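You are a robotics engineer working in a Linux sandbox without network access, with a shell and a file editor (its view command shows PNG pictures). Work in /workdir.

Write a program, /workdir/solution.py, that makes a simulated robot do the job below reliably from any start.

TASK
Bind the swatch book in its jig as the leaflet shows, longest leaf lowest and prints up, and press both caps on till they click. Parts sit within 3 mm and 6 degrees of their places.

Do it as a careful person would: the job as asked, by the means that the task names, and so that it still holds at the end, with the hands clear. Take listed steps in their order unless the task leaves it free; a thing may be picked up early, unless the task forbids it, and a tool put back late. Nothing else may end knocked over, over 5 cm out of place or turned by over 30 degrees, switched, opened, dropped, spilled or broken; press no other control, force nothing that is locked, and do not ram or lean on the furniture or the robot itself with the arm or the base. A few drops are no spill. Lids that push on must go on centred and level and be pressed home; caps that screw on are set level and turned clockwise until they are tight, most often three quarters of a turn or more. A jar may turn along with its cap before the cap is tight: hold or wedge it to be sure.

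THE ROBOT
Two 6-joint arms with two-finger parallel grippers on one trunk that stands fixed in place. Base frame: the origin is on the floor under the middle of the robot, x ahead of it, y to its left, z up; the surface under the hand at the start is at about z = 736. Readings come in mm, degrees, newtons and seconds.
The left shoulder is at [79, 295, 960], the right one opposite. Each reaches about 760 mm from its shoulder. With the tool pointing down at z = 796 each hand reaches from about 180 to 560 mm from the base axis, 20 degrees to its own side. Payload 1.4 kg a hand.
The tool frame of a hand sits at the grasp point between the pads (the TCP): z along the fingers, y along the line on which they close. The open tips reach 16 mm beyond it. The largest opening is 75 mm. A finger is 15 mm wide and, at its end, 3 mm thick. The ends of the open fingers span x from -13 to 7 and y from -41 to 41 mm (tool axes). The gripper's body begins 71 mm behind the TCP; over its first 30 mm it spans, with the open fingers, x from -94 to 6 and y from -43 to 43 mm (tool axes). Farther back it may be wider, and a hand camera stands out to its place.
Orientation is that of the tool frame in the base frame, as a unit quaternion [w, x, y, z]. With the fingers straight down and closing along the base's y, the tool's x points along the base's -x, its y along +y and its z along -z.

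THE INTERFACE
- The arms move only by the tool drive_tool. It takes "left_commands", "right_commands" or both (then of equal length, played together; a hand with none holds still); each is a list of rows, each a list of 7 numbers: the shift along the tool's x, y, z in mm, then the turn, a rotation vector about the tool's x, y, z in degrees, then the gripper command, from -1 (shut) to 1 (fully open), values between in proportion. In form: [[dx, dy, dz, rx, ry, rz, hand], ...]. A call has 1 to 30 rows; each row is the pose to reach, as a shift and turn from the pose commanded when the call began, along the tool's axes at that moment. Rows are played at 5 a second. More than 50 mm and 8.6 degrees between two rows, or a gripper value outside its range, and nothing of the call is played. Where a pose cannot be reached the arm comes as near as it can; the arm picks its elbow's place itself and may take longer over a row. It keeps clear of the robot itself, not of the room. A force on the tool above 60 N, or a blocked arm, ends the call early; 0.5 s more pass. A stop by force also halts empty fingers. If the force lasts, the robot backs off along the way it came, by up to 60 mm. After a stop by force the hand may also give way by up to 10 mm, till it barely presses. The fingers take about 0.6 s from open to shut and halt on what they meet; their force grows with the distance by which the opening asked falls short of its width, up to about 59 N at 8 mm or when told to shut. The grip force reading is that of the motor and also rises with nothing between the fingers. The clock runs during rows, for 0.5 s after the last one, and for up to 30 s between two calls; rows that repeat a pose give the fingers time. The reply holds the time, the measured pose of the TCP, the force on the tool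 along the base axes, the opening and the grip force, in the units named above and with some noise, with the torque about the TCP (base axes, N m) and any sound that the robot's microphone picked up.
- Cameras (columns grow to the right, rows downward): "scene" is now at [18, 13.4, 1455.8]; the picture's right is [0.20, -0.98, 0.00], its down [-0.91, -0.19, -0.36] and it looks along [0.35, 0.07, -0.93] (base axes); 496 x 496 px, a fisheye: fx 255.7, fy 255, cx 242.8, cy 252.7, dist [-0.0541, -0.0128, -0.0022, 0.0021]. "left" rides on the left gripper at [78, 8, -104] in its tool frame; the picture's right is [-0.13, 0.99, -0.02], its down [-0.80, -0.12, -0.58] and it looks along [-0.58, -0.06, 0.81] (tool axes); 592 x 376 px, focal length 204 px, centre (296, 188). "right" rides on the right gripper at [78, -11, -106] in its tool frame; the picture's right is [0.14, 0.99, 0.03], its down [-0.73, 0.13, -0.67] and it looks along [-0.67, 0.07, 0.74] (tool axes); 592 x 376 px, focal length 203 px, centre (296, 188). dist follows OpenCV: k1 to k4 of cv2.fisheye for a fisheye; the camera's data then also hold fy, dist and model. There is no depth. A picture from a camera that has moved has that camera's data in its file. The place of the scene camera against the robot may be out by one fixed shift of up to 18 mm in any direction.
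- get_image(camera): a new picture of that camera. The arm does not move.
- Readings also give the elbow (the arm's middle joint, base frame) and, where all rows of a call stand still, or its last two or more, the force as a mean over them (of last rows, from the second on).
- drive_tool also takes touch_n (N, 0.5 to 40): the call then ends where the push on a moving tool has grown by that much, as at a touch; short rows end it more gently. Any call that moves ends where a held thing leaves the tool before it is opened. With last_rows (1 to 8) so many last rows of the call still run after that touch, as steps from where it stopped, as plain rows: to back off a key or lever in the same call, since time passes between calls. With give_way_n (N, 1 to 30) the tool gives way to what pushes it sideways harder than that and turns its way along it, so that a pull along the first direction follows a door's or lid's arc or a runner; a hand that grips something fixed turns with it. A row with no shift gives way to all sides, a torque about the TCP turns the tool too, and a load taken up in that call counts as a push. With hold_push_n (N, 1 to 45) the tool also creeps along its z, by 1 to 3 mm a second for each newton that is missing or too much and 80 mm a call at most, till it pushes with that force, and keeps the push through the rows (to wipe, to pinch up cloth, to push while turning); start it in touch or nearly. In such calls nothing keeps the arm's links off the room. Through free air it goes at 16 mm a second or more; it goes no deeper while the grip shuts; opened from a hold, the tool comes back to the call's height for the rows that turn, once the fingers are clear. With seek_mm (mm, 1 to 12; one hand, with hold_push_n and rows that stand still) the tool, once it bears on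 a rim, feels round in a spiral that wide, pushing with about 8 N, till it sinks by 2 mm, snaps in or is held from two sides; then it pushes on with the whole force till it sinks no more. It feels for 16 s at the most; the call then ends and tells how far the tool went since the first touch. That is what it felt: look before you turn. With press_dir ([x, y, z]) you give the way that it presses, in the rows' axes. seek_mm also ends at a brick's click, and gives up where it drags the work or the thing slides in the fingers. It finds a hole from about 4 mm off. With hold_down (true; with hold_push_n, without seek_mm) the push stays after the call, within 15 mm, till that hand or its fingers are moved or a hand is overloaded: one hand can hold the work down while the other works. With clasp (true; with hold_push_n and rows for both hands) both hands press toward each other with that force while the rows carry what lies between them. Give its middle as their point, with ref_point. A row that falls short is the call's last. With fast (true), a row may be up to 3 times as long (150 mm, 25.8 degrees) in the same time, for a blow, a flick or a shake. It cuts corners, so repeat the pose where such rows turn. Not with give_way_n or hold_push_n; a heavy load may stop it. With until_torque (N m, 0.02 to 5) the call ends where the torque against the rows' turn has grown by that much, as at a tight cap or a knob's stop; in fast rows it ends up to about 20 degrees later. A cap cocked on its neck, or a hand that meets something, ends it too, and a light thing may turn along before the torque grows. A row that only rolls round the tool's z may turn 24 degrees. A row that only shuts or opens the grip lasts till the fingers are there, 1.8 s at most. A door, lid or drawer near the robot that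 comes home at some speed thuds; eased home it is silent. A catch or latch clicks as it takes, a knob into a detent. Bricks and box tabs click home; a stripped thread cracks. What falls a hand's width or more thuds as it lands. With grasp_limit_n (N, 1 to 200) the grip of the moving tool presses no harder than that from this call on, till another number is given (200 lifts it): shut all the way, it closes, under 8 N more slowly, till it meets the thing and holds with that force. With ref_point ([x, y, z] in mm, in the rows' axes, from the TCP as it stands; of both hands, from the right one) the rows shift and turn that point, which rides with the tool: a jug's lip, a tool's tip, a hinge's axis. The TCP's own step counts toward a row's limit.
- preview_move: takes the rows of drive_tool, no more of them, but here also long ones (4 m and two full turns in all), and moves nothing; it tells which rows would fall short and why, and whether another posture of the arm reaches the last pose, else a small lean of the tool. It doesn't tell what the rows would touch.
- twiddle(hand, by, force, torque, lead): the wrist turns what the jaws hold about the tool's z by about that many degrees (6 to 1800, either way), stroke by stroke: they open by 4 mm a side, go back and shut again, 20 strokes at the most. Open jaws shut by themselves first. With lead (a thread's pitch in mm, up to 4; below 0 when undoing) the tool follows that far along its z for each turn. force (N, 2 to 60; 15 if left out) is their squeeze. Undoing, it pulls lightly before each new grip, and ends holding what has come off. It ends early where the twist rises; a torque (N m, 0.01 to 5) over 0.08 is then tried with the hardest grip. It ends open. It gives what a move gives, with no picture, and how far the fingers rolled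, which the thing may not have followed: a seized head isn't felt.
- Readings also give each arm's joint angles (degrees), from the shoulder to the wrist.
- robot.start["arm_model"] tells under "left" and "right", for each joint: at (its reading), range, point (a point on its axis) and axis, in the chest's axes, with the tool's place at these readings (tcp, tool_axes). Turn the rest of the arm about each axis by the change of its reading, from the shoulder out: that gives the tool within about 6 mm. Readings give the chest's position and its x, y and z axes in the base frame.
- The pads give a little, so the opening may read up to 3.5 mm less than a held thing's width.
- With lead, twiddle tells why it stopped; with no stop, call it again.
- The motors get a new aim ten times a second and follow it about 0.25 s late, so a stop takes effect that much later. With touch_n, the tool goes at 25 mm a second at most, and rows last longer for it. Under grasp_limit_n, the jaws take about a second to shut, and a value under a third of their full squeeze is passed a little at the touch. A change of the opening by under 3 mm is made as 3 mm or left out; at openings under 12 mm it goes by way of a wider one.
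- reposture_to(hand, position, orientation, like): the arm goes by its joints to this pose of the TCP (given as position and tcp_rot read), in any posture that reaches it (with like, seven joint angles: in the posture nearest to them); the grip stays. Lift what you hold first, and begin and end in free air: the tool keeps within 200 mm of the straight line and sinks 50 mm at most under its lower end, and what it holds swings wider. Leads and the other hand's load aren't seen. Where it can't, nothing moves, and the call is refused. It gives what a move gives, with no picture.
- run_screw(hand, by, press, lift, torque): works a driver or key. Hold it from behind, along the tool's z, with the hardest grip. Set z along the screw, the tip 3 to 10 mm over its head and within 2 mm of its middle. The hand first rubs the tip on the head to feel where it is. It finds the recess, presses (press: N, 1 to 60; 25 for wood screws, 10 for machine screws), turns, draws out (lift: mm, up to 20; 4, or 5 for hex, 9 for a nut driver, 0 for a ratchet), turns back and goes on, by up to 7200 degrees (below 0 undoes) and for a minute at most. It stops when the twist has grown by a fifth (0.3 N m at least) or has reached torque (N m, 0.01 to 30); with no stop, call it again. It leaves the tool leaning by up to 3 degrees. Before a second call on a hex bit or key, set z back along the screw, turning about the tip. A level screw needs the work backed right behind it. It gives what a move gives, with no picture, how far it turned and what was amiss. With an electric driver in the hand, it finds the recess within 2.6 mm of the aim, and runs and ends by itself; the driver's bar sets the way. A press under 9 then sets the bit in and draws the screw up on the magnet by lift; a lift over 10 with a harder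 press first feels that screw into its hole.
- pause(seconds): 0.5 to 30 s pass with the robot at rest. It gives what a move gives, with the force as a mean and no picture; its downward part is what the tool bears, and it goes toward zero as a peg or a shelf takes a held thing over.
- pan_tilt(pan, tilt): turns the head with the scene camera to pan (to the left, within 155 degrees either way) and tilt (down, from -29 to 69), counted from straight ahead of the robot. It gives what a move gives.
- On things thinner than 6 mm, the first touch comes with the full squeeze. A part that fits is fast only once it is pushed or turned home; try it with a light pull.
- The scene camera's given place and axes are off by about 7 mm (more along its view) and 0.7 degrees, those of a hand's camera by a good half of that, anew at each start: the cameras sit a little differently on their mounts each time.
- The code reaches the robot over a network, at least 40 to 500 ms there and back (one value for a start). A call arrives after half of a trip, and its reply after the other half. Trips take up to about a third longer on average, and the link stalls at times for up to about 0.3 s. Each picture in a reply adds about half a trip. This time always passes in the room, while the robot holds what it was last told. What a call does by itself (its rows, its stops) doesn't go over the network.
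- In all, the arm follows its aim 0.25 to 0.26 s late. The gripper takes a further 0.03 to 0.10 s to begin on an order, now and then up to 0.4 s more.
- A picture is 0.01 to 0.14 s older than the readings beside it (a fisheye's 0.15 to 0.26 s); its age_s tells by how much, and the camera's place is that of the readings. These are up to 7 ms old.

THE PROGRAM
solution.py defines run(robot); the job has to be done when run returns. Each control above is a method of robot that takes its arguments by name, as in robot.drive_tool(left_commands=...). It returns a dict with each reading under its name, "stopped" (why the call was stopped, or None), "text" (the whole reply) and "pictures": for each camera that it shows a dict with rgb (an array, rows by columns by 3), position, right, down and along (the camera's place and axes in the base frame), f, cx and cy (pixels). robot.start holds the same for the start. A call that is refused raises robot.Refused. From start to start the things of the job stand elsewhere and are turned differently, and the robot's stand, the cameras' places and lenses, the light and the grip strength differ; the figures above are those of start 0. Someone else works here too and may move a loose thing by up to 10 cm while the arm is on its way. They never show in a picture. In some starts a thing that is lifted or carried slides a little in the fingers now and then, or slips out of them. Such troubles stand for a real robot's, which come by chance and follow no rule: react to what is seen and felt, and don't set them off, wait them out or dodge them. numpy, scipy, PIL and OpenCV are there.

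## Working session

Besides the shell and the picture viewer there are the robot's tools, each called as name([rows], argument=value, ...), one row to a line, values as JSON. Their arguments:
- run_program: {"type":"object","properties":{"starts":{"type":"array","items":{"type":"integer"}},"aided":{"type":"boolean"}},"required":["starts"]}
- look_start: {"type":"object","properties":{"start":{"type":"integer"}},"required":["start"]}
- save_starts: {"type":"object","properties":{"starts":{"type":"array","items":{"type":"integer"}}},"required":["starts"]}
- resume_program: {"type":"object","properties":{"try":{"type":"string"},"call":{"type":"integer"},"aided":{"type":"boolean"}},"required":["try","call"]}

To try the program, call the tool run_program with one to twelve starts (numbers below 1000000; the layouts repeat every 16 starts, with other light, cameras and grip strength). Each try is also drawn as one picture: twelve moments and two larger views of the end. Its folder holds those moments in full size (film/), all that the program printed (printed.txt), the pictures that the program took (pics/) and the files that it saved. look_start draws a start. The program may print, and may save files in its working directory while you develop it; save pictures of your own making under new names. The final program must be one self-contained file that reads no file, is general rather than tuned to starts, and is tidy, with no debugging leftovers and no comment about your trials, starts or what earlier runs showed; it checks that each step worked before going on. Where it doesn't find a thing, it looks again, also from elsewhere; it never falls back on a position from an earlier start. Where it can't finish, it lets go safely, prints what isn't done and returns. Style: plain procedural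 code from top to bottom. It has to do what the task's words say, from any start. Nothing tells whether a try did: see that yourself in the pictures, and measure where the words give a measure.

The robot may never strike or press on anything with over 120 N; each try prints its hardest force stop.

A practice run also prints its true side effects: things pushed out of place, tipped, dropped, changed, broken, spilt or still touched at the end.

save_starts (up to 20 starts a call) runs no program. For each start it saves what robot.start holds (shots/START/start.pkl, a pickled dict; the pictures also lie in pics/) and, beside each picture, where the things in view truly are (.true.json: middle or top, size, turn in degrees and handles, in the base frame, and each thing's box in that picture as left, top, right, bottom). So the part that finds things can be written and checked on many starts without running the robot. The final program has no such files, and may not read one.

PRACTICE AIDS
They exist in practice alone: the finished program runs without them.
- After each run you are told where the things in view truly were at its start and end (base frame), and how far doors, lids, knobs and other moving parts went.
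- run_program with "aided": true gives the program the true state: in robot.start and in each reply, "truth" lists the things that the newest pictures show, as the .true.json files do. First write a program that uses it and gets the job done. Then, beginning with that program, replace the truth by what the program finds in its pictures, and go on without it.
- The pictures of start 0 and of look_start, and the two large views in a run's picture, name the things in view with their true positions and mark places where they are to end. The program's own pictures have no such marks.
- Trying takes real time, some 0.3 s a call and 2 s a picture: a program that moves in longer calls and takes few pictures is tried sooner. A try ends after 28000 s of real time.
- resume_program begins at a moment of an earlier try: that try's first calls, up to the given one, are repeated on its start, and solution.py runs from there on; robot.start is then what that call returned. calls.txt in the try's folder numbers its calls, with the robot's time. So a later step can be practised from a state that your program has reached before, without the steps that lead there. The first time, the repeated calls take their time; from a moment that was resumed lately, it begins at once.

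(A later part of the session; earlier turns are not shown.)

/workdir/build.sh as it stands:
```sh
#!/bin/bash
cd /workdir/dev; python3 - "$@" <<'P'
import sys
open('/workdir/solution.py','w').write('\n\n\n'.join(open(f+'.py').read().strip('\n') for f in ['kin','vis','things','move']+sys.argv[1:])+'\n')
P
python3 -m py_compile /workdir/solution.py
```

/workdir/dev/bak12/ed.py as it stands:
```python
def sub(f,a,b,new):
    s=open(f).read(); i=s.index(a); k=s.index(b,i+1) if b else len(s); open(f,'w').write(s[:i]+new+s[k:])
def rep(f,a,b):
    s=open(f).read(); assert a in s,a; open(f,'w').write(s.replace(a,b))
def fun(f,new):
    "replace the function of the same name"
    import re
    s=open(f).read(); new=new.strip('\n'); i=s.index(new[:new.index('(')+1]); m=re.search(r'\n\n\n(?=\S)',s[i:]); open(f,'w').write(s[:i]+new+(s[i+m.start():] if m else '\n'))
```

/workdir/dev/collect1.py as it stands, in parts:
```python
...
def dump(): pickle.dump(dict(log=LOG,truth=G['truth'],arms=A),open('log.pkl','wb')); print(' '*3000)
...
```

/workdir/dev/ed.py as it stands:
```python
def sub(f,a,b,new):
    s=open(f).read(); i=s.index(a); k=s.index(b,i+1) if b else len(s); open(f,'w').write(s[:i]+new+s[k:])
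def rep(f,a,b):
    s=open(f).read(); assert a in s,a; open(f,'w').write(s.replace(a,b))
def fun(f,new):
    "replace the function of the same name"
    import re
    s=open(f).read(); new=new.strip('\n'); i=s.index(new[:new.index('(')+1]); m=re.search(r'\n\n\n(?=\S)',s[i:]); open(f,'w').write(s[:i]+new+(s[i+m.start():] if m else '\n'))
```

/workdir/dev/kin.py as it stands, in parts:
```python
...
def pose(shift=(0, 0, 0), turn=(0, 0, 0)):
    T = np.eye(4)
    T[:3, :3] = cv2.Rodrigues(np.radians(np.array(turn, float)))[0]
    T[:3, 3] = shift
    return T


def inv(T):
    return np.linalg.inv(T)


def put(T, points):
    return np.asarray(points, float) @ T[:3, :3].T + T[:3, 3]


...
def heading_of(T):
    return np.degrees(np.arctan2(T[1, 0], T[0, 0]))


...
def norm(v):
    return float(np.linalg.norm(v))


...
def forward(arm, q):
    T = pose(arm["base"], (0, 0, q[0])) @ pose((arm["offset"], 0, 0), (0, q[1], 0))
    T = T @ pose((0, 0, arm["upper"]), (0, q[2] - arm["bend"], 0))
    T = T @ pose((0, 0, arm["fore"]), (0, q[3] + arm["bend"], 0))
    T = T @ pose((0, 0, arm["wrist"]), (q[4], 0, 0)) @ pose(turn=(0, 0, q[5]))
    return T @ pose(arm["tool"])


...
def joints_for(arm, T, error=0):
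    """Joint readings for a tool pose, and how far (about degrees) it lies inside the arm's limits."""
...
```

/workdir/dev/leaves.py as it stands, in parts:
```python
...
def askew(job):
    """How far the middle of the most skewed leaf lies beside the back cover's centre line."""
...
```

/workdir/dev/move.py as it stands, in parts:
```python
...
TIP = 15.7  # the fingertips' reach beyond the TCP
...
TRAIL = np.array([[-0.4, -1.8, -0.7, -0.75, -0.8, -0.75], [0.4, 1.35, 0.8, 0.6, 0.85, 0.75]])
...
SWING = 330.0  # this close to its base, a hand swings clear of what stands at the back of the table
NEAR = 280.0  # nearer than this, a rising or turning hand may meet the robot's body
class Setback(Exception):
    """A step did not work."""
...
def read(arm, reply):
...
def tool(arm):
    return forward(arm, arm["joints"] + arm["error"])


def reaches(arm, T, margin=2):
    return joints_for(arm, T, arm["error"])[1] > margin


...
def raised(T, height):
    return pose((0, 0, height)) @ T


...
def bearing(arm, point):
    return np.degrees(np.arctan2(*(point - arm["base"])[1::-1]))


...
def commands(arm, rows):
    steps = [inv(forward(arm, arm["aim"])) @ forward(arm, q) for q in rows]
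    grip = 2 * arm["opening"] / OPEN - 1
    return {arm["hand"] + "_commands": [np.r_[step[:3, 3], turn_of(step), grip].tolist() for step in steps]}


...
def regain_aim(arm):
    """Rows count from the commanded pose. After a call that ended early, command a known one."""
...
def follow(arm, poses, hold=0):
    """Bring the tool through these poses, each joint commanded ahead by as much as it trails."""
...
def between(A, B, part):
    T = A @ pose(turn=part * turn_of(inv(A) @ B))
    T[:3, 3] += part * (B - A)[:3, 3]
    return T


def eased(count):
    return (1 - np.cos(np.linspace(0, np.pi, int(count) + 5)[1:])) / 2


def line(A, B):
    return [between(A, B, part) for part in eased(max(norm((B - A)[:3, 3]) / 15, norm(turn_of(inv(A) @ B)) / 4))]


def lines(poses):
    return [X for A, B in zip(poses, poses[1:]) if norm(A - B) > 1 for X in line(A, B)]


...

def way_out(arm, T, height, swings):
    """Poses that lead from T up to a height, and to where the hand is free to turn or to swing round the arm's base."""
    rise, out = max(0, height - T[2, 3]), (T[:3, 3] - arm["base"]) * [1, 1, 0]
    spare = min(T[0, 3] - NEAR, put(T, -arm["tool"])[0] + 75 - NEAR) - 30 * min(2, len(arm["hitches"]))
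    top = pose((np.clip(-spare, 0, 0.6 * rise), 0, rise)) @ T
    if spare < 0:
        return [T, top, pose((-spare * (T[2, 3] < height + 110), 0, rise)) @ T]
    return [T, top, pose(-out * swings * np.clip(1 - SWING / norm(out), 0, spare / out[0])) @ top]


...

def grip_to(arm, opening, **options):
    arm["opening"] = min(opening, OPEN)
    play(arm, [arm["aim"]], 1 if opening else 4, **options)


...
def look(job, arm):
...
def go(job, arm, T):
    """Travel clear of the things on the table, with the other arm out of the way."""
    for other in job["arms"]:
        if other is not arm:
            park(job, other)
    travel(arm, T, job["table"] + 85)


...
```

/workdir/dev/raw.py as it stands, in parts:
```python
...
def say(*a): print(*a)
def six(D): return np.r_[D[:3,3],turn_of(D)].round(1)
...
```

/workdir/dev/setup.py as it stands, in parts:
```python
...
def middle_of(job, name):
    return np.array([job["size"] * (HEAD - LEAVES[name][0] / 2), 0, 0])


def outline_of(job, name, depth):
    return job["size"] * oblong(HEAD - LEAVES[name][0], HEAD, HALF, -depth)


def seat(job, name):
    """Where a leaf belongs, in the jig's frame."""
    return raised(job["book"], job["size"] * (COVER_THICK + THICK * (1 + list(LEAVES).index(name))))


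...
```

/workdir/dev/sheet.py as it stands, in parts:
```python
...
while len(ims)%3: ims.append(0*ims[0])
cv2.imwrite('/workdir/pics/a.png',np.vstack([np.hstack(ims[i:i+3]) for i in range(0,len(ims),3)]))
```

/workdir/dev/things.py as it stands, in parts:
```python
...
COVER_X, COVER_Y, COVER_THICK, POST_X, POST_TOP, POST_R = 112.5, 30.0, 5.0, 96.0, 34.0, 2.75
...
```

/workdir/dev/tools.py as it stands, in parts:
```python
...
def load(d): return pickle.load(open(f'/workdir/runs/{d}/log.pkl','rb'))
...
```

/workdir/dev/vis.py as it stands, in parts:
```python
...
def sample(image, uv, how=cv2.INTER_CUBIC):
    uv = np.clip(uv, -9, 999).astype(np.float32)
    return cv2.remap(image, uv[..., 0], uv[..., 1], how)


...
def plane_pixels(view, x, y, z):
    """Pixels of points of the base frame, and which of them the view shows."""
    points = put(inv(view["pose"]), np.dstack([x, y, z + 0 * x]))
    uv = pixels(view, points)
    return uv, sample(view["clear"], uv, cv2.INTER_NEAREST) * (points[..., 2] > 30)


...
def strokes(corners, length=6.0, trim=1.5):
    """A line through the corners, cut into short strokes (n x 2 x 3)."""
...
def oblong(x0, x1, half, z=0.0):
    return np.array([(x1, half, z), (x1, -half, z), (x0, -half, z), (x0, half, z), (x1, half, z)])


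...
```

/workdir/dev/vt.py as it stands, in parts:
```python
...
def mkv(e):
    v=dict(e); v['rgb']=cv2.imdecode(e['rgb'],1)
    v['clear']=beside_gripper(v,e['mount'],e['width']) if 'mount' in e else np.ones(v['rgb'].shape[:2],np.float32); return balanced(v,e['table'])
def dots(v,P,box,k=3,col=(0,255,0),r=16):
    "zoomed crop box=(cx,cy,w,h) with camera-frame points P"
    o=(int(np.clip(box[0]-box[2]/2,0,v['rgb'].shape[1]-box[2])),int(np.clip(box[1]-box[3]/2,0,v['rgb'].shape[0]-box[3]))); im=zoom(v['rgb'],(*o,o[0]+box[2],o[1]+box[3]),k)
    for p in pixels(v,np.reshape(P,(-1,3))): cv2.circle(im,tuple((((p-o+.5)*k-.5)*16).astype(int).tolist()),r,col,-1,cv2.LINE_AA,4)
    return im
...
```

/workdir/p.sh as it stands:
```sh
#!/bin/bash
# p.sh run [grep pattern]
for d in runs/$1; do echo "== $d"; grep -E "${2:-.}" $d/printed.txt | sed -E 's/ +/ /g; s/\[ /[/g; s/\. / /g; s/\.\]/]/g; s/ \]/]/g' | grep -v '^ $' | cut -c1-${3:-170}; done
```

```bash
cd /workdir/dev; cat > /tmp/p.py <<'E'
from ed import *
sub('move.py','def way_out(','def grip_to(','''def way_out(arm, T, height, near):
    """Poses that lead from T up to a height, and to where the hand is free to turn or to swing round the arm's base.

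    It is drawn in for that, but not past x = near."""
    rise, out = max(0, height - T[2, 3]), (T[:3, 3] - arm["base"]) * [1, 1, 0]
    spare = min(T[0, 3] - NEAR, put(T, -arm["tool"])[0] + 75 - NEAR) - 30 * min(2, len(arm["hitches"]))
    top = pose((np.clip(-spare, 0, 0.6 * rise), 0, rise)) @ T
    if spare < 0:
        return [T, top, pose((-spare * (T[2, 3] < height + 110), 0, rise)) @ T]
    spare = np.clip(T[0, 3] - near, 0, spare)
    return [T, top, pose(-out * np.clip(1 - SWING / norm(out), 0, spare / out[0])) @ top]


def arc(arm, A, B):
    """Poses that lead from A round the arm's base to B. A held thing stays level."""
    slants = [inv(pose(X[:3, 3] * [1, 1, 0], (0, 0, heading_of(X)))) @ X for X in (A, B)]
    start, end = (joints_for(arm, X)[0] for X in (A, B))
    poses = []
    for part in eased(abs(end - start).max() / 4):
        X = forward(arm, start + part * (end - start))
        poses.append(pose(X[:3, 3] * [1, 1, 0], (0, 0, heading_of(X))) @ between(*slants, part))
    return poses


def travel(arm, T, height, near=NEAR):
    """Go to a pose by way of a height, with the arm drawn in if that leads far round its base or beyond its reach."""
    if arm["adrift"]:
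        follow(arm, lines(way_out(arm, tool(arm), height + 40, near)), 3)
        regain_aim(arm)
    stays_out = abs(bearing(arm, T[:3, 3]) - bearing(arm, tool(arm)[:3, 3])) < 8
    for limit in np.inf if stays_out else near, near, near - 40, near - 80, NEAR:
        before, after = way_out(arm, tool(arm), height, limit), way_out(arm, T, height, limit)[::-1]
        across = arc(arm, before[-1], after[0])
        if all(reaches(arm, X, 0) for X in (before[-1], *across, after[0])):
            break
    follow(arm, lines(before) + across + lines(after), 3)
    lag = arm["aim"] - arm["joints"]
    if arm["adrift"] or abs(lag - np.clip(lag, *TRAIL)).max() > 1:
        say('REGAIN', arm['hand'], arm['adrift'], lag)  #D
        regain_aim(arm)


''')
rep('move.py','''    """Travel clear of the things on the table, with the other arm out of the way."""''',
'''    """Travel clear of the things on the table, with the other arm out of the way.

    What is held keeps about as far in from the table's edge as the jig, so that it can't fall to the floor."""''')
rep('move.py','''    travel(arm, T, job["table"] + 85)''','''    travel(arm, T, job["table"] + 85, NEAR if arm["held"] is None else job["jig"][0, 3] - 40)''')
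E
PYTHONPATH=$PYTHONPATH:. python3 /tmp/p.py
cat > /tmp/e.py <<'E'
from raw import *
import glob
lay={}
for d in sorted(glob.glob('/workdir/runs/05[234]_*/log.pkl')+glob.glob('/workdir/runs/063_*/log.pkl')):
    lay[int(d.split('start')[1].split('/')[0])%16]=d
ims=[]; out={}
for k in sorted(lay):
    D=pickle.load(open(lay[k],'rb')); j=D['job']; e=[e for e in D['log'] if e['hand']=='scene'][1]; v=mkv(e)
    y,x=np.meshgrid(np.arange(700,-700,-4.0),np.arange(950,50,-4.0)); uv,_=plane_pixels(v,x,y,j['table']); im=sample(v['rgb'],uv)[...,::-1].copy()
    t=D['truth'].get('leaflet'); print(k,lay[k].split('/')[3],six(j['jig'])[[0,1,5]],t and (t['centre'],t['size'],t['yaw'],t['tilt']), [n for n in D['truth'] if isinstance(n,str) and 'leaf' not in n and 'cover' not in n])
    r=int((950-j['jig'][0,3]+40)/4); cv2.line(im,(0,r),(350,r),(0,255,0)); r=int((950-j['jig'][0,3]+150)/4); cv2.line(im,(0,r),(350,r),(0,0,255)); cv2.putText(im,str(k),(3,14),0,0.5,(0,255,255),1)
    ims.append(im)
pickle.dump(lay,open('/tmp/lay.pkl','wb'))
cv2.imwrite('/workdir/pics/a.png',np.vstack([np.hstack(ims[i:i+4]) for i in range(0,16,4)]))
E
PYTHONPATH=$PYTHONPATH:. python3 /tmp/e.py | tail -32
```

```text
0 063_start3008 [372.1  70.9  85.9] ([716.0, 136.0, 864.0], [406.0, 186.0, 257.0], -108.0, 0) ['checked fabric bolt']
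1 063_start3009 [473.   86.5  95.8] ([778.0, 40.0, 876.0], [404.0, 185.0, 255.0], -82.0, 0) ['checked fabric bolt', 'table sign']
2 063_start3010 [367.  124.2  97.1] ([718.0, 143.0, 877.0], [444.0, 203.0, 280.0], -76.0, 0) ['table sign', 'checked fabric bolt']
3 063_start3011 [411.6 135.1  96.6] ([748.0, 136.0, 883.0], [433.0, 199.0, 274.0], -84.0, 0) ['checked fabric bolt', 'table sign']
4 063_start3012 [486.4  -1.3  89.2] ([781.0, -7.0, 882.0], [434.0, 199.0, 274.0], -94.0, 0) ['table sign', 'checked fabric bolt']
5 063_start3013 [385.2  47.3  95.3] ([685.0, 116.0, 870.0], [425.0, 195.0, 268.0], -90.0, 0) ['table sign', 'checked fabric bolt']
6 063_start3014 [452.6  61.   95.1] ([661.0, 12.0, 863.0], [407.0, 187.0, 257.0], -74.0, 0) ['table sign', 'checked fabric bolt']
7 063_start3015 [433.7 -63.6  93.7] ([749.0, 42.0, 861.0], [408.0, 187.0, 258.0], -90.0, 0) ['table sign', 'checked fabric bolt']
8 063_start3016 [475.  -59.   92.4] ([797.0, -109.0, 868.0], [411.0, 189.0, 260.0], -69.0, 0) ['table sign', 'checked fabric bolt']
9 053_start2025 [399.7  35.2  94.4] ([694.0, 113.0, 855.0], [393.0, 180.0, 248.0], -76.0, 0) ['table sign']
10 053_start2026 [387.6 -28.1  83.8] ([683.0, 14.0, 878.0], [439.0, 201.0, 277.0], -104.0, 0) ['checked fabric bolt', 'table sign']
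11 054_start2043 [486.9   0.9  88.6] ([823.0, 38.0, 890.0], [447.0, 205.0, 282.0], -97.0, 0) ['checked fabric bolt', 'table sign']
12 053_start2028 [483.4  31.4  85.5] ([676.0, -54.0, 878.0], [424.0, 194.0, 268.0], -82.0, 0) ['table sign', 'checked fabric bolt']
13 053_start2029 [535.5   2.2  87.1] ([822.0, -44.0, 876.0], [417.0, 191.0, 263.0], -83.0, 0) ['checked fabric bolt', 'table sign']
14 054_start2030 [469.8  -6.7  87.6] ([800.0, 48.0, 870.0], [423.0, 194.0, 267.0], -84.0, 0) ['table sign', 'checked fabric bolt']
15 063_start2031 [ 541.1 -121.6   84.6] ([843.0, -230.0, 871.0], [436.0, 200.0, 275.0], -101.0, 0) ['table sign', 'checked fabric bolt']
```

View /workdir/pics/a.png

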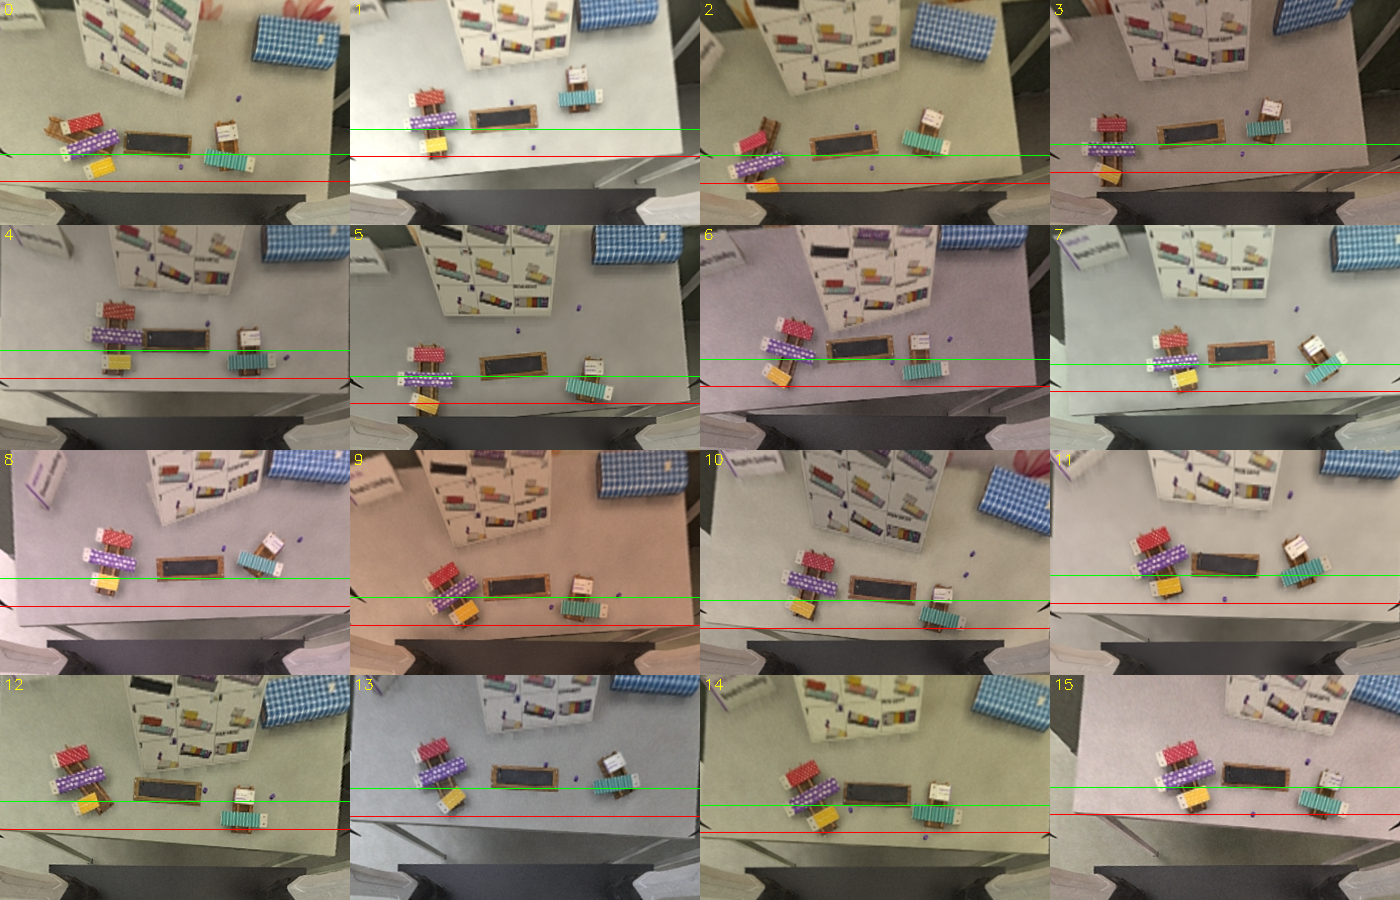

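```bash
cd /workdir/dev; cat > /tmp/e.py <<'E'
from raw import *
import raw,glob,re
lay=pickle.load(open('/tmp/lay.pkl','rb'))
WAY=[]
raw.follow=lambda arm,poses,hold=0: WAY.append(poses)
raw.regain_aim=lambda arm:None; raw.say=lambda *a:None
G=np.array([(x,y,z) for x in(-94,6) for y in(-50,50) for z in(-71,-101)]+[(x,y,z) for x in(100,) for y in(-30,30) for z in(-90,-130)]+[(x,y,z) for x in(-80,-10) for y in(-35,35) for z in(-166,-220)]+[(0,y,16) for y in(-40,40)])
def nums(s): return np.array([float(x) for x in re.findall(r'-?\d+\.?\d*(?:e[-+]\d+)?',s)])
for k in sorted(lay):
    D=pickle.load(open(lay[k],'rb')); j=D['job']; t=D['truth']['leaflet']; s=j['size']; log=D['log']
    LF=pose((*t['centre'][:2],j['table']),(0,0,t['yaw']+90)); w,dp,h=t['size']
    def clear(P):
        p=put(inv(LF),P); face=-dp/2*(1-np.clip(p[:,2]/h,0,1)); dx=face-p[:,0]; dy=abs(p[:,1])-w/2
        return np.where(dy>0,np.hypot(np.maximum(dx,0),dy),dx).min()
    rows=[]
    for i,e in enumerate(log):
        said=' '.join(e.get('said',[]))
        if 'held' not in said or e['hand']=='scene' or i+1>=len(log): continue
        arm=dict([a for a in j['arms'] if a['hand']==e['hand']][0],joints=e['joints'],aim=e['joints'],adrift=False,hitches=[]); A=tool(arm); n=log[i+1]
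        if 'leaf' in e:
            name=e['leaf'][0]; held=inv(A)@e['pose']@e['leaf'][1]; pts=np.r_[G,put(held,outline_of(j,name,0))]; com=put(held,middle_of(j,name))
        else: name='cap'; held=None; pts=G; com=np.array([0,0,TIP])
        ns=[x for x in n.get('said',[]) if x.startswith('found')]
        if n['hand']==e['hand'] and abs(n['width']-e['width'])<3: T=n['pose']@inv(n['mount'])
        elif ns and held is not None: x=nums(ns[0][ns[0].index('['):]); T=raised(pose(x[:3],x[3:6])@inv(held),10)
        else:
            pl=[x for q in log[:i] for x in q.get('said',[]) if x.startswith('plan')]
            if not pl: continue
            x=nums(pl[-1])[6:12]; T=raised(pose(x[:3],x[3:]),10)
        r=[]
        for near in NEAR,j['jig'][0,3]-40:
            travel(arm,T,j['table']+85,near); W=WAY[-1]
            r+=[min(clear(put(X,pts)) for X in W), min(put(X,com)[0] for X in W)-j['jig'][0,3]]
        ends=min(clear(put(X,pts)) for X in(A,T)); endx=min(put(X,com)[0] for X in(A,T))-j['jig'][0,3]
        rows.append((name[:3]+e['hand'][0],ends,r[0],r[2],endx,r[1],r[3]))
    print(k,'leaflet',' '.join('%s %d/%d/%d'%x[:4] for x in rows if x[3]<60),'| front',' '.join('%s %d/%d/%d'%(x[0],*x[4:]) for x in rows if x[6]<-95 and x[6]<x[4]-8), '| old worst %d'%min(x[5] for x in rows))
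E
PYTHONPATH=$PYTHONPATH:. python3 /tmp/e.py | tail -32
```

```text
0 leaflet strr 45/45/45 strl 46/47/47 | front  | old worst -120
1 leaflet  | front  | old worst -194
2 leaflet  | front  | old worst -172
3 leaflet  | front  | old worst -164
4 leaflet  | front  | old worst -189
5 leaflet capr 44/45/45 capl 32/33/33 | front  | old worst -154
6 leaflet flol 68/68/59 spol 21/21/21 capl 47/47/47 | front strr -124/-183/-147 | old worst -183
7 leaflet  | front  | old worst -137
8 leaflet  | front  | old worst -151
9 leaflet  | front strr -131/-143/-143 | old worst -143
10 leaflet capr 123/92/51 | front strr -124/-156/-156 capr -45/-131/-125 | old worst -156
11 leaflet  | front  | old worst -207
12 leaflet flol 53/53/53 strl 57/57/57 spol 54/54/54 zigl 53/53/53 titl 53/53/53 capl 57/57/57 capl 51/51/51 capl 32/32/32 capl 42/42/42 | front  | old worst -202
13 leaflet  | front titr -110/-239/-120 | old worst -239
14 leaflet  | front strr -125/-176/-143 | old worst -192
15 leaflet  | front  | old worst -257
```

```bash
cd /workdir; cat dev/drop1.py; ls dev/drop*.py; grep -l "held thing left\|slipped out" runs/*/printed.txt | while read f; do echo $f $(grep -c dropped $f) $(grep "held thing left\|slipped out" $f | grep -v '^#' | sed -E 's/: the held.*//; s/stopped in //' | tr '\n' ';'); done | tail -30 | cut -c1-200
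```

```text
WHICH='fszt01'; TIMES=1
_follow=follow; _checkpoint=checkpoint; DROP=[]; RNG=[]
def checkpoint(job,key):
    if not RNG: RNG.append(np.random.default_rng(int(job['table']*1e4)))
    _checkpoint(job,key); DROP[:]=[key]*(str(key)[0] in WHICH)*TIMES
def follow(arm,poses,hold=0):
    near=norm((poses[-1]-JOB[0]['jig']@tips(JOB[0]))[:3,3])<90 if 'size' in JOB[0] else False
    if not(DROP and arm['held'] is not None and len(poses)>16 and near): return _follow(arm,poses,hold)
    DROP.pop(); d=np.array([norm((T-poses[-1])[:3,3]) for T in poses]); k=int(np.argmax(d<RNG[0].uniform(15,150))); k=min(max(k,4),len(poses)-4)
    _follow(arm,poses[:k-3],0)
    rows=[joints_for(arm,T,arm['error'])[0] for T in poses[k-3:k+3]]; c=commands(arm,rows)
    for r in list(c.values())[0][1:]: r[6]=2*min(75,arm['width']+8)/75-1
    read(arm,arm['robot'].drive_tool(**c,fast=True)); arm['aim']=rows[-1]; say('DROPPED',look(JOB[0],arm)['n']); raise Setback('dropped')
dev/drop.py
dev/drop1.py
dev/drops.py
runs/014_start10/printed.txt 0
runs/019_start1/printed.txt 0
runs/023_start12/printed.txt 0 spotted leaf: row 20 (left hand);zigzag leaf: row 19 (left hand);
runs/023_start2/printed.txt 0 spotted leaf: row 15 (left hand);
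runs/037_start1601/printed.txt 0 title cover: row 6 (right hand);
runs/040_start1601/printed.txt 0 title cover: row 30 (left hand);
runs/042_start1601/printed.txt 0 title cover: row 30 (left hand);
runs/046_start1631/printed.txt 0 floral leaf: row 5 (right hand);
runs/046_start1647/printed.txt 0 floral leaf: row 18 (right hand);
runs/049_start2000/printed.txt 0 spotted leaf: row 6 (left hand);
runs/052_start2017/printed.txt 14 zigzag leaf: row 6 (left hand);title cover: row 19 (right hand);
runs/052_start2020/printed.txt 14 spotted leaf: row 7 (left hand);
runs/054_start2031/printed.txt 0 cap: row 6 (right hand);
runs/054_start2035/printed.txt 0 striped leaf: row 4 (left hand);zigzag leaf: row 7 (left hand);
runs/054_start2039/printed.txt 0 spotted leaf: row 17 (left hand);spotted leaf: row 8 (left hand);zigzag leaf: row 25 (left hand);
runs/066_start3024/printed.txt 0 spotted leaf: row 6 (left hand);
runs/066_start3026/printed.txt 0 zigzag leaf: row 21 (left hand);
runs/071_start3033/printed.txt 0 striped leaf: row 7 (left hand);zigzag leaf: row 11 (left hand);
runs/073_start3042/printed.txt 0 zigzag leaf: row 5 (left hand);
runs/076_start3053/printed.txt 0 spotted leaf: row 19 (left hand);
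```

```bash
cd /workdir; cat > dev/drop2.py <<'E'
_follow=follow; _checkpoint=checkpoint; DROP=[]; RNG=[]
def checkpoint(job,key):
    if not RNG: RNG.append(np.random.default_rng(int(job['table']*1e4)))
    _checkpoint(job,key); DROP[:]=[key]*int(RNG[0].random()<0.6)
def follow(arm,poses,hold=0):
    if not(DROP and arm['held'] is not None and len(poses)>18 and norm((poses[-1]-poses[0])[:2,3])>60): return _follow(arm,poses,hold)
    DROP.pop(); k=int(RNG[0].integers(5,len(poses)-4))
    _follow(arm,poses[:k-3],0)
    rows=[joints_for(arm,T,arm['error'])[0] for T in poses[k-3:k+3]]; c=commands(arm,rows)
    for r in list(c.values())[0][1:]: r[6]=2*min(75,arm['width']+8)/75-1
    read(arm,arm['robot'].drive_tool(**c,fast=True)); arm['aim']=rows[-1]; say('DROPPED',look(JOB[0],arm)['n']); raise Setback('dropped')
E
./build.sh setup hand leaves caps job dbg drop2
```

```text
(no output)
```

run_program(starts=[4013,4012,4006,4015,4010,4004,4001,4014], aided=true)

```text
start 4013: the program ran to its end; ended at 2203 s after 935 calls; force stops 0; side effects: none; picture: runs/078_start4013/film.png
truly, at the start (base frame, mm): floral swatch leaf middle [538.0, 334.0, 767.0], turned -68.0 degrees; striped swatch leaf middle [493.0, -352.0, 766.0], turned 100.0 degrees; spotted swatch leaf middle [624.0, 369.0, 767.0], turned -68.0 degrees; zigzag swatch leaf middle [430.0, 289.0, 767.0], turned -49.0 degrees; title cover middle [575.0, -346.0, 766.0], turned 117.0 degrees; post cap middle [578.0, -81.0, 752.0], turned -166.0 degrees; post cap middle [524.0, -201.0, 752.0], turned -107.0 degrees; short leaf rest middle [538.0, -362.0, 755.0], turned -63.0 degrees; long leaf rest middle [538.0, 334.0, 755.0], turned -68.0 degrees
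truly, at the end (base frame, mm): floral swatch leaf middle [530.0, 4.0, 757.0], turned -93.0 degrees; striped swatch leaf middle [531.0, 22.0, 761.0], turned -93.0 degrees; spotted swatch leaf middle [532.0, 39.0, 765.0], turned -93.0 degrees; zigzag swatch leaf middle [532.0, 56.0, 769.0], turned -94.0 degrees; title cover middle [534.0, 73.0, 773.0], turned -93.0 degrees; post cap middle [548.0, 97.0, 783.0], turned -112.0 degrees; post cap middle [521.0, 99.0, 783.0], turned 73.0 degrees; short leaf rest middle [531.0, -363.0, 755.0], turned -65.0 degrees; long leaf rest middle [539.0, 335.0, 755.0], turned -68.0 degrees

start 4012: the program ran to its end; ended at 2310 s after 968 calls; force stops 0; side effects: none; picture: runs/078_start4012/film.png
truly, at the start (base frame, mm): floral swatch leaf middle [509.0, 392.0, 766.0], turned -72.0 degrees; striped swatch leaf middle [365.0, -256.0, 767.0], turned 87.0 degrees; spotted swatch leaf middle [599.0, 422.0, 766.0], turned -72.0 degrees; zigzag swatch leaf middle [418.0, 362.0, 760.0], turned -72.0 degrees; title cover middle [453.0, -257.0, 767.0], turned 85.0 degrees; post cap middle [465.0, -374.0, 751.0], turned 77.0 degrees; post cap middle [485.0, -107.0, 751.0], turned -79.0 degrees; short leaf rest middle [410.0, -259.0, 755.0], turned -93.0 degrees; back cover middle [482.0, 43.0, 767.0], turned -94.0 degrees; leaflet middle [676.0, -54.0, 878.0], turned -82.0 degrees; long leaf rest middle [520.0, 373.0, 754.0], turned -52.0 degrees
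truly, at the end (base frame, mm): floral swatch leaf middle [482.0, 45.0, 757.0], turned -94.0 degrees; striped swatch leaf middle [484.0, 63.0, 761.0], turned -94.0 degrees; spotted swatch leaf middle [485.0, 80.0, 765.0], turned -93.0 degrees; zigzag swatch leaf middle [486.0, 98.0, 769.0], turned -93.0 degrees; title cover middle [487.0, 115.0, 773.0], turned -93.0 degrees; post cap middle [502.0, 138.0, 783.0], turned -113.0 degrees; post cap middle [474.0, 140.0, 783.0], turned -61.0 degrees; short leaf rest middle [410.0, -256.0, 755.0], turned -92.0 degrees; long leaf rest middle [517.0, 371.0, 754.0], turned -52.0 degrees

start 4006: the program ran to its end; ended at 1575 s after 734 calls; force stops 1, the hardest at 60 N; side effects: none; picture: runs/078_start4006/film.png
truly, at the start (base frame, mm): floral swatch leaf middle [433.0, 346.0, 755.0], turned -106.0 degrees; striped swatch leaf middle [360.0, -192.0, 755.0], turned 97.0 degrees; spotted swatch leaf middle [519.0, 321.0, 755.0], turned -106.0 degrees; zigzag swatch leaf middle [336.0, 392.0, 755.0], turned -121.0 degrees; title cover middle [471.0, -172.0, 755.0], turned -88.0 degrees; post cap middle [398.0, -63.0, 741.0], turned -162.0 degrees; long leaf rest middle [433.0, 346.0, 743.0], turned -106.0 degrees; short leaf rest middle [423.0, -173.0, 743.0], turned -85.0 degrees
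truly, at the end (base frame, mm): floral swatch leaf middle [448.0, 70.0, 747.0], turned -86.0 degrees; striped swatch leaf middle [449.0, 87.0, 751.0], turned -84.0 degrees; spotted swatch leaf middle [448.0, 104.0, 755.0], turned -84.0 degrees; zigzag swatch leaf middle [446.0, 121.0, 759.0], turned -84.0 degrees; title cover middle [444.0, 138.0, 763.0], turned -84.0 degrees; post cap middle [428.0, 161.0, 772.0], turned -73.0 degrees; post cap middle [455.0, 164.0, 772.0], turned -24.0 degrees; long leaf rest middle [441.0, 347.0, 743.0], turned -105.0 degrees; short leaf rest middle [423.0, -173.0, 743.0], turned -85.0 degrees

start 4015: the program ran to its end; ended at 1951 s after 847 calls; force stops 0; side effects: none; picture: runs/078_start4015/film.png
truly, at the start (base frame, mm): floral swatch leaf middle [529.0, 156.0, 757.0], turned -70.0 degrees; striped swatch leaf middle [421.0, -378.0, 757.0], turned 73.0 degrees; spotted swatch leaf middle [613.0, 187.0, 757.0], turned -70.0 degrees; zigzag swatch leaf middle [444.0, 126.0, 757.0], turned -70.0 degrees; title cover middle [510.0, -408.0, 757.0], turned -108.0 degrees; post cap middle [598.0, -326.0, 741.0], turned -83.0 degrees; post cap middle [389.0, -105.0, 741.0], turned -170.0 degrees; short leaf rest middle [465.0, -391.0, 744.0], turned -107.0 degrees; long leaf rest middle [529.0, 156.0, 744.0], turned -70.0 degrees
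truly, at the end (base frame, mm): floral swatch leaf middle [537.0, -109.0, 751.0], turned -95.0 degrees; striped swatch leaf middle [540.0, -91.0, 755.0], turned -95.0 degrees; spotted swatch leaf middle [541.0, -72.0, 760.0], turned -94.0 degrees; zigzag swatch leaf middle [542.0, -53.0, 764.0], turned -94.0 degrees; title cover middle [545.0, -34.0, 768.0], turned -94.0 degrees; short leaf rest middle [465.0, -391.0, 744.0], turned -107.0 degrees

start 4010: the program ran to its end; ended at 2934 s after 2120 calls; force stops 0; side effects: none; picture: runs/078_start4010/film.png
truly, at the start (base frame, mm): floral swatch leaf middle [404.0, 260.0, 763.0], turned -105.0 degrees; striped swatch leaf middle [267.0, -261.0, 760.0], turned 75.0 degrees; spotted swatch leaf middle [489.0, 237.0, 763.0], turned -105.0 degrees; zigzag swatch leaf middle [315.0, 298.0, 763.0], turned -115.0 degrees; title cover middle [357.0, -260.0, 760.0], turned 86.0 degrees; post cap middle [446.0, -360.0, 747.0], turned -155.0 degrees; post cap middle [528.0, -385.0, 747.0], turned 172.0 degrees; back cover middle [386.0, -25.0, 763.0], turned -96.0 degrees; long leaf rest middle [404.0, 260.0, 750.0], turned -105.0 degrees; short leaf rest middle [312.0, -248.0, 749.0], turned -106.0 degrees; leaflet middle [683.0, 14.0, 878.0], turned -104.0 degrees
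truly, at the end (base frame, mm): floral swatch leaf middle [386.0, -23.0, 753.0], turned -96.0 degrees; striped swatch leaf middle [388.0, -5.0, 757.0], turned -96.0 degrees; spotted swatch leaf middle [390.0, 12.0, 761.0], turned -96.0 degrees; zigzag swatch leaf middle [392.0, 29.0, 765.0], turned -96.0 degrees; title cover middle [394.0, 48.0, 769.0], turned -96.0 degrees; post cap middle [382.0, 73.0, 778.0], turned 175.0 degrees; post cap middle [410.0, 70.0, 778.0], turned 18.0 degrees; short leaf rest middle [299.0, -259.0, 749.0], turned -104.0 degrees; long leaf rest middle [407.0, 259.0, 750.0], turned -105.0 degrees

start 4004: the program ran to its end; ended at 1597 s after 712 calls; force stops 0; side effects: none; picture: runs/078_start4004/film.png
truly, at the start (base frame, mm): floral swatch leaf middle [495.0, 236.0, 767.0], turned -95.0 degrees; striped swatch leaf middle [393.0, -297.0, 768.0], turned 93.0 degrees; spotted swatch leaf middle [590.0, 228.0, 767.0], turned -95.0 degrees; zigzag swatch leaf middle [394.0, 226.0, 767.0], turned -91.0 degrees; title cover middle [482.0, -295.0, 768.0], turned -87.0 degrees; post cap middle [417.0, -444.0, 752.0], turned 65.0 degrees; post cap middle [551.0, -132.0, 752.0], turned -157.0 degrees; short leaf rest middle [439.0, -295.0, 755.0], turned -87.0 degrees; back cover middle [488.0, -7.0, 772.0], turned -91.0 degrees; long leaf rest middle [495.0, 236.0, 755.0], turned -95.0 degrees
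truly, at the end (base frame, mm): floral swatch leaf middle [487.0, -5.0, 762.0], turned -91.0 degrees; striped swatch leaf middle [488.0, 13.0, 766.0], turned -90.0 degrees; spotted swatch leaf middle [488.0, 31.0, 770.0], turned -91.0 degrees; zigzag swatch leaf middle [489.0, 49.0, 774.0], turned -90.0 degrees; title cover middle [488.0, 67.0, 778.0], turned -90.0 degrees; post cap middle [474.0, 92.0, 788.0], turned 76.0 degrees; post cap middle [502.0, 92.0, 788.0], turned 43.0 degrees; short leaf rest middle [439.0, -295.0, 755.0], turned -87.0 degrees; long leaf rest middle [498.0, 236.0, 755.0], turned -95.0 degrees

start 4001: the program ran to its end; ended at 2536 s after 1588 calls; force stops 0; side effects: none; picture: runs/078_start4001/film.png
truly, at the start (base frame, mm): floral swatch leaf middle [445.0, 367.0, 772.0], turned -82.0 degrees; striped swatch leaf middle [531.0, -214.0, 771.0], turned 94.0 degrees; spotted swatch leaf middle [536.0, 379.0, 772.0], turned -82.0 degrees; zigzag swatch leaf middle [354.0, 354.0, 772.0], turned -82.0 degrees; title cover middle [617.0, -205.0, 771.0], turned 96.0 degrees; post cap middle [529.0, 52.0, 755.0], turned 79.0 degrees; post cap middle [348.0, -33.0, 755.0], turned -95.0 degrees; long leaf rest middle [445.0, 367.0, 759.0], turned -82.0 degrees; back cover middle [465.0, 84.0, 770.0], turned -85.0 degrees; short leaf rest middle [574.0, -211.0, 759.0], turned -86.0 degrees
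truly, at the end (base frame, mm): floral swatch leaf middle [466.0, 85.0, 761.0], turned -85.0 degrees; striped swatch leaf middle [465.0, 102.0, 765.0], turned -85.0 degrees; spotted swatch leaf middle [463.0, 118.0, 769.0], turned -85.0 degrees; zigzag swatch leaf middle [462.0, 135.0, 772.0], turned -85.0 degrees; title cover middle [460.0, 151.0, 776.0], turned -85.0 degrees; post cap middle [472.0, 175.0, 785.0], turned -91.0 degrees; post cap middle [445.0, 173.0, 785.0], turned 123.0 degrees; long leaf rest middle [445.0, 367.0, 759.0], turned -82.0 degrees

start 4014: the program ran to its end; ended at 1576 s after 982 calls; force stops 0; side effects: none; picture: runs/078_start4014/film.png
truly, at the start (base frame, mm): floral swatch leaf middle [455.0, 244.0, 760.0], turned -62.0 degrees; striped swatch leaf middle [386.0, -241.0, 760.0], turned 82.0 degrees; spotted swatch leaf middle [539.0, 289.0, 760.0], turned -62.0 degrees; zigzag swatch leaf middle [371.0, 199.0, 760.0], turned -62.0 degrees; title cover middle [471.0, -255.0, 760.0], turned -99.0 degrees; post cap middle [304.0, -202.0, 744.0], turned 29.0 degrees; post cap middle [412.0, 95.0, 744.0], turned -7.0 degrees; long leaf rest middle [455.0, 244.0, 748.0], turned -62.0 degrees; back cover middle [475.0, -11.0, 765.0], turned -93.0 degrees; short leaf rest middle [430.0, -247.0, 747.0], turned -98.0 degrees
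truly, at the end (base frame, mm): floral swatch leaf middle [476.0, -7.0, 754.0], turned -93.0 degrees; striped swatch leaf middle [477.0, 12.0, 759.0], turned -93.0 degrees; spotted swatch leaf middle [478.0, 30.0, 763.0], turned -93.0 degrees; zigzag swatch leaf middle [478.0, 49.0, 767.0], turned -93.0 degrees; title cover middle [480.0, 67.0, 771.0], turned -93.0 degrees; post cap middle [466.0, 94.0, 782.0], turned -137.0 degrees; post cap middle [496.0, 93.0, 782.0], turned -159.0 degrees; long leaf rest middle [455.0, 244.0, 748.0], turned -62.0 degrees; short leaf rest middle [430.0, -247.0, 747.0], turned -98.0 degrees
```

```bash
cd /workdir; grep -c DROPPED runs/078_*/printed.txt | tr '\n' ' '; cd dev; PYTHONPATH=$PYTHONPATH:. python3 score.py '078_*' 2>/dev/null; cd ..; ./p.sh '078_start4006' 'askew|stack width|press|REPLY|Not done|bound,' 150 | tail -32
```

```text
runs/078_start4001/printed.txt:2 runs/078_start4004/printed.txt:5 runs/078_start4006/printed.txt:4 runs/078_start4010/printed.txt:3 runs/078_start4012/printed.txt:4 runs/078_start4013/printed.txt:3 runs/078_start4014/printed.txt:6 runs/078_start4015/printed.txt:3 078_start4001 L1 BOUND  #1580 setbacks [('665', 'the fingers did not ge'), ('692', 'the fingers did not ge'), ('746', 'the fingers did not ge'), ('982', 'the fingers did not ge'), ('1105', 'the fingers did not ge'), ('1278', 'the fingers did not ge')]  dips 7 picks 44/18 
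     0.7,0.8,0 1.0,0.3,0 0.5,0.9,0 0.9,0.4,0 0.4,1.0,0 caps [6.0, 6.0] moved {'long ': 0, 'back ': 2, 'short': 0}
078_start4004 L4 BOUND  #701 setbacks []  dips 7 picks 23/17 
     0.5,0.0,0 0.6,-0.7,1 0.8,-0.3,0 1.0,-1.0,1 1.1,0.3,1 caps [6.0, 6.0] moved {'short': 0, 'long ': 3, 'back ': 1}
078_start4006 L6 BOUND  #727 setbacks [('718', 'the force on the tool ')]  dips 7 picks 22/14 
     0.8,2.8,-1 0.2,0.3,1 -0.1,-0.1,1 -0.4,0.4,1 -0.7,0.9,1 caps [6.0, 6.0] moved {'long ': 8, 'short': 0, 'back ': 2}
078_start4010 L10 BOUND  #2109 setbacks [('746', 'the grip missed'), ('1048', 'the fingers did not ge'), ('1335', 'the fingers did not ge'), ('1740', 'the fingers did not ge')]  dips 7 picks 37/16 
     -0.5,0.1,0 0.2,-0.0,0 -0.2,-0.2,0 -0.5,-0.4,0 1.1,-0.4,0 caps [6.0, 6.0] moved {'short': 17, 'long ': 3, 'back ': 1}
078_start4012 L12 BOUND  #957 setbacks [('771', 'the fingers did not ge'), ('840', 'the fingers did not ge')]  dips 7 picks 32/18 
     0.5,0.1,0 1.0,-0.6,0 0.5,-0.4,1 0.9,-0.2,1 0.3,0.0,1 caps [6.0, 6.0] moved {'short': 3, 'long ': 3, 'back ': 0}
078_start4013 L13 BOUND  #923 setbacks [('198', 'not where it was expec')]  dips 13 picks 25/17 
     -0.4,-0.9,0 0.4,-1.0,0 0.2,-1.1,0 -0.1,-0.2,-1 -0.2,-1.3,0 caps [6.0, 6.0] moved {'short': 7, 'long ': 1, 'back ': 1}
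078_start4014 L14 BOUND  #971 setbacks []  dips 7 picks 20/16 
     0.5,-0.9,0 0.9,-0.9,0 0.4,-1.0,0 0.8,0.0,0 0.4,-1.0,0 caps [6.0, 6.0] moved {'long ': 0, 'short': 0, 'back ': 2}
078_start4015 L15 BOUND  #840 setbacks [('384', 'the held thing left th')]  dips 7 picks 18/18 
     0.3,1.2,0 -0.2,-0.2,0 0.1,0.4,1 0.4,1.1,1 0.9,-0.3,1 caps [6.0, 6.0] moved {'short': 0, 'back ': 8, 'long ': 10}
== runs/078_start4006
#177 REPLY ['heard: thud']
#427 askew [0.66 1.2 0.83] -0.527
#534 press 8 [-3.5, 1.2, 6.7] [-0.8 -1.5 -1.6 -0.5 -0 0.1]
#535 press 14 [-2.6, 1.8, 12.8] [-0.5 -1.6 -0.8 -0.5 0 0.1]
#536 press 20 [-0.9, 1.0, 18.3] [-0 -1.4 -0.1 -0.5 0.2 0.1]
#537 press 26 [-1.1, 0.6, 24.3] [0.1 -2.1 0.8 -0.5 0.2 0.2]
#538 press 32 [-2.1, 0.9, 29.6] [2.1 -1.9 4.6 -0.5 1 0.2]
#539 press 38 [1.0, -0.7, 34.2] [4 -2.3 6.6 -0.4 1.3 0.2]
#540 REPLY ['heard: snap']
#540 press 48 [-2.2, 1.2, 43.7] [4.3 -1.9 8.2 -0.5 1.4 0]
#541 pressed [-1.4 -0.6 -2.4 -0.5 1.4 0.1]
#712 press 8 [-3.4, 1.5, 6.8] [-0.5 -1.6 -1.8 0.3 -0.7 0.2]
#713 press 14 [4.7, -1.8, 14.3] [0 -1.4 -0.8 0.3 -0.6 0.1]
#714 press 20 [-0.8, -0.4, 18.5] [0.4 -1.3 0.1 0.3 -0.5 0.1]
#715 press 26 [-0.3, 0.3, 25.8] [0.6 -1.1 0.8 0.3 -0.5 0.1]
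#716 press 32 [-2.7, 0.3, 30.0] [3.6 -1.7 6.3 0.3 0.5 0.1]
#717 REPLY ['heard: snap', 'stopped in row 4 (left hand): the force on the tool passed its limit at 60 N (the readings are from after the stop); the c
The book is bound, and both caps have clicked.
#727 askew [0.82 1.07 0.93] -0.516
```

```bash
cd /workdir/dev; cat > /tmp/e.py <<'E'
from raw import *
D=pickle.load(open('/workdir/runs/078_start4006/log.pkl','rb')); j=D['job']; s=j['size']
last={}
for e in D['log']:
    for t in e['truth'] or []:
        if t['name'][:4] in('back','flor'):
            k=(tuple(t['centre']),t['yaw'])
            if last.get(t['name'])!=k and (t['name'][0]=='b' or t['centre'][2]<749): print(e['n'],t['name'][:6],k)
            last[t['name']]=k
            if t['name'][0]=='b': nb=e['n']
print('cover last seen',nb,six(j['book']),j['home'],s)
e=[e for e in D['log'] if any('askew' in x for x in e.get('said',[]))][-1]; v=mkv(e)
P=np.r_[put(v['jig']@seat(j,'floral leaf'),strokes(outline_of(j,'floral leaf',0),10)[:,0])]
C=put(v['jig']@raised(j['book'],3.5)@pose((-s*POST_X,0,0)),s*strokes(oblong(-COVER_X,COVER_X,COVER_Y),10)[:,0])
im=dots(v,np.r_[P,C],(296,130,240,260),4,r=24); cv2.imwrite('/workdir/pics/a.png',im)
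E
PYTHONPATH=$PYTHONPATH:. python3 /tmp/e.py | tail -32
```

```text
12 back c ((452.0, 66.0, 757.0), -85.0)
125 back c ((451.0, 66.0, 757.0), -85.0)
131 floral ((449.0, 68.0, 747.0), -86.0)
349 floral ((448.0, 69.0, 747.0), -86.0)
349 back c ((451.0, 67.0, 757.0), -85.0)
354 floral ((449.0, 69.0, 747.0), -86.0)
417 floral ((448.0, 69.0, 747.0), -86.0)
424 floral ((449.0, 69.0, 747.0), -86.0)
515 floral ((448.0, 69.0, 747.0), -86.0)
541 back c ((451.0, 67.0, 756.0), -85.0)
547 back c ((451.0, 67.0, 757.0), -85.0)
724 floral ((448.0, 70.0, 747.0), -86.0)
724 back c ((451.0, 68.0, 757.0), -85.0)
cover last seen 730 [95.8  0.6  0.   0.   0.  -0.5] [np.float64(94.60281320696389), np.float64(-0.08438308856155206), np.float64(-0.011523724492199374)] 0.9935185185185185
```

View /workdir/pics/a.png

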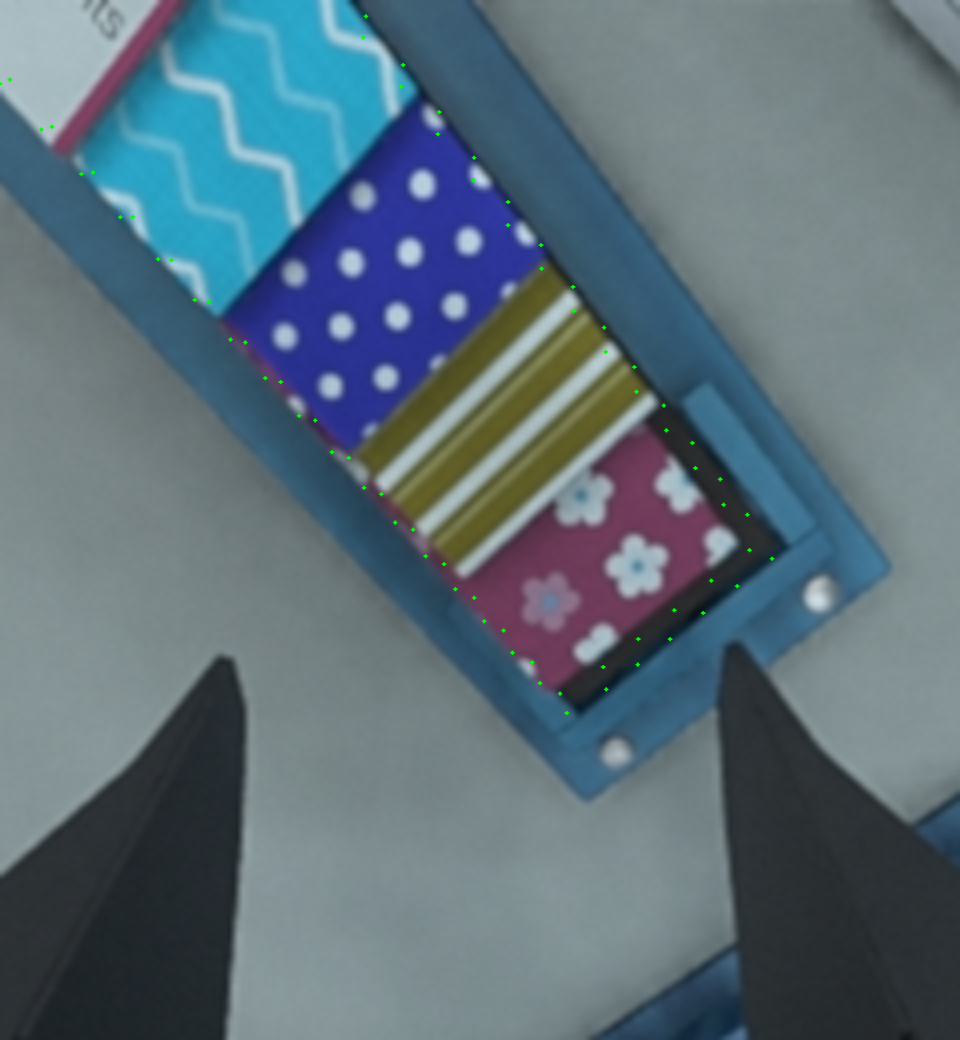

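```bash
cd /workdir/dev; cat > /tmp/e.py <<'E'
from raw import *
import glob
S=[]
for d in sorted(glob.glob('/workdir/runs/0[4567]*/log.pkl')):
    if 'askew' not in open(d[:-7]+'printed.txt').read(): continue
    D=pickle.load(open(d,'rb')); j=D['job']; last={}
    for i,e in enumerate(D['log']):
        for t in e['truth'] or []: last[t['name']]=dict(t,i=i)
        if any('askew' in x for x in e.get('said',[])) and 'back cover' in last and i-last['back cover']['i']<3:
            S.append((d.split('/')[3],e,dict(last)))
pickle.dump(S,open('/tmp/askew.pkl','wb')); print(len(S))
E
PYTHONPATH=$PYTHONPATH:. python3 /tmp/e.py | tail -32
```

```text
161
```

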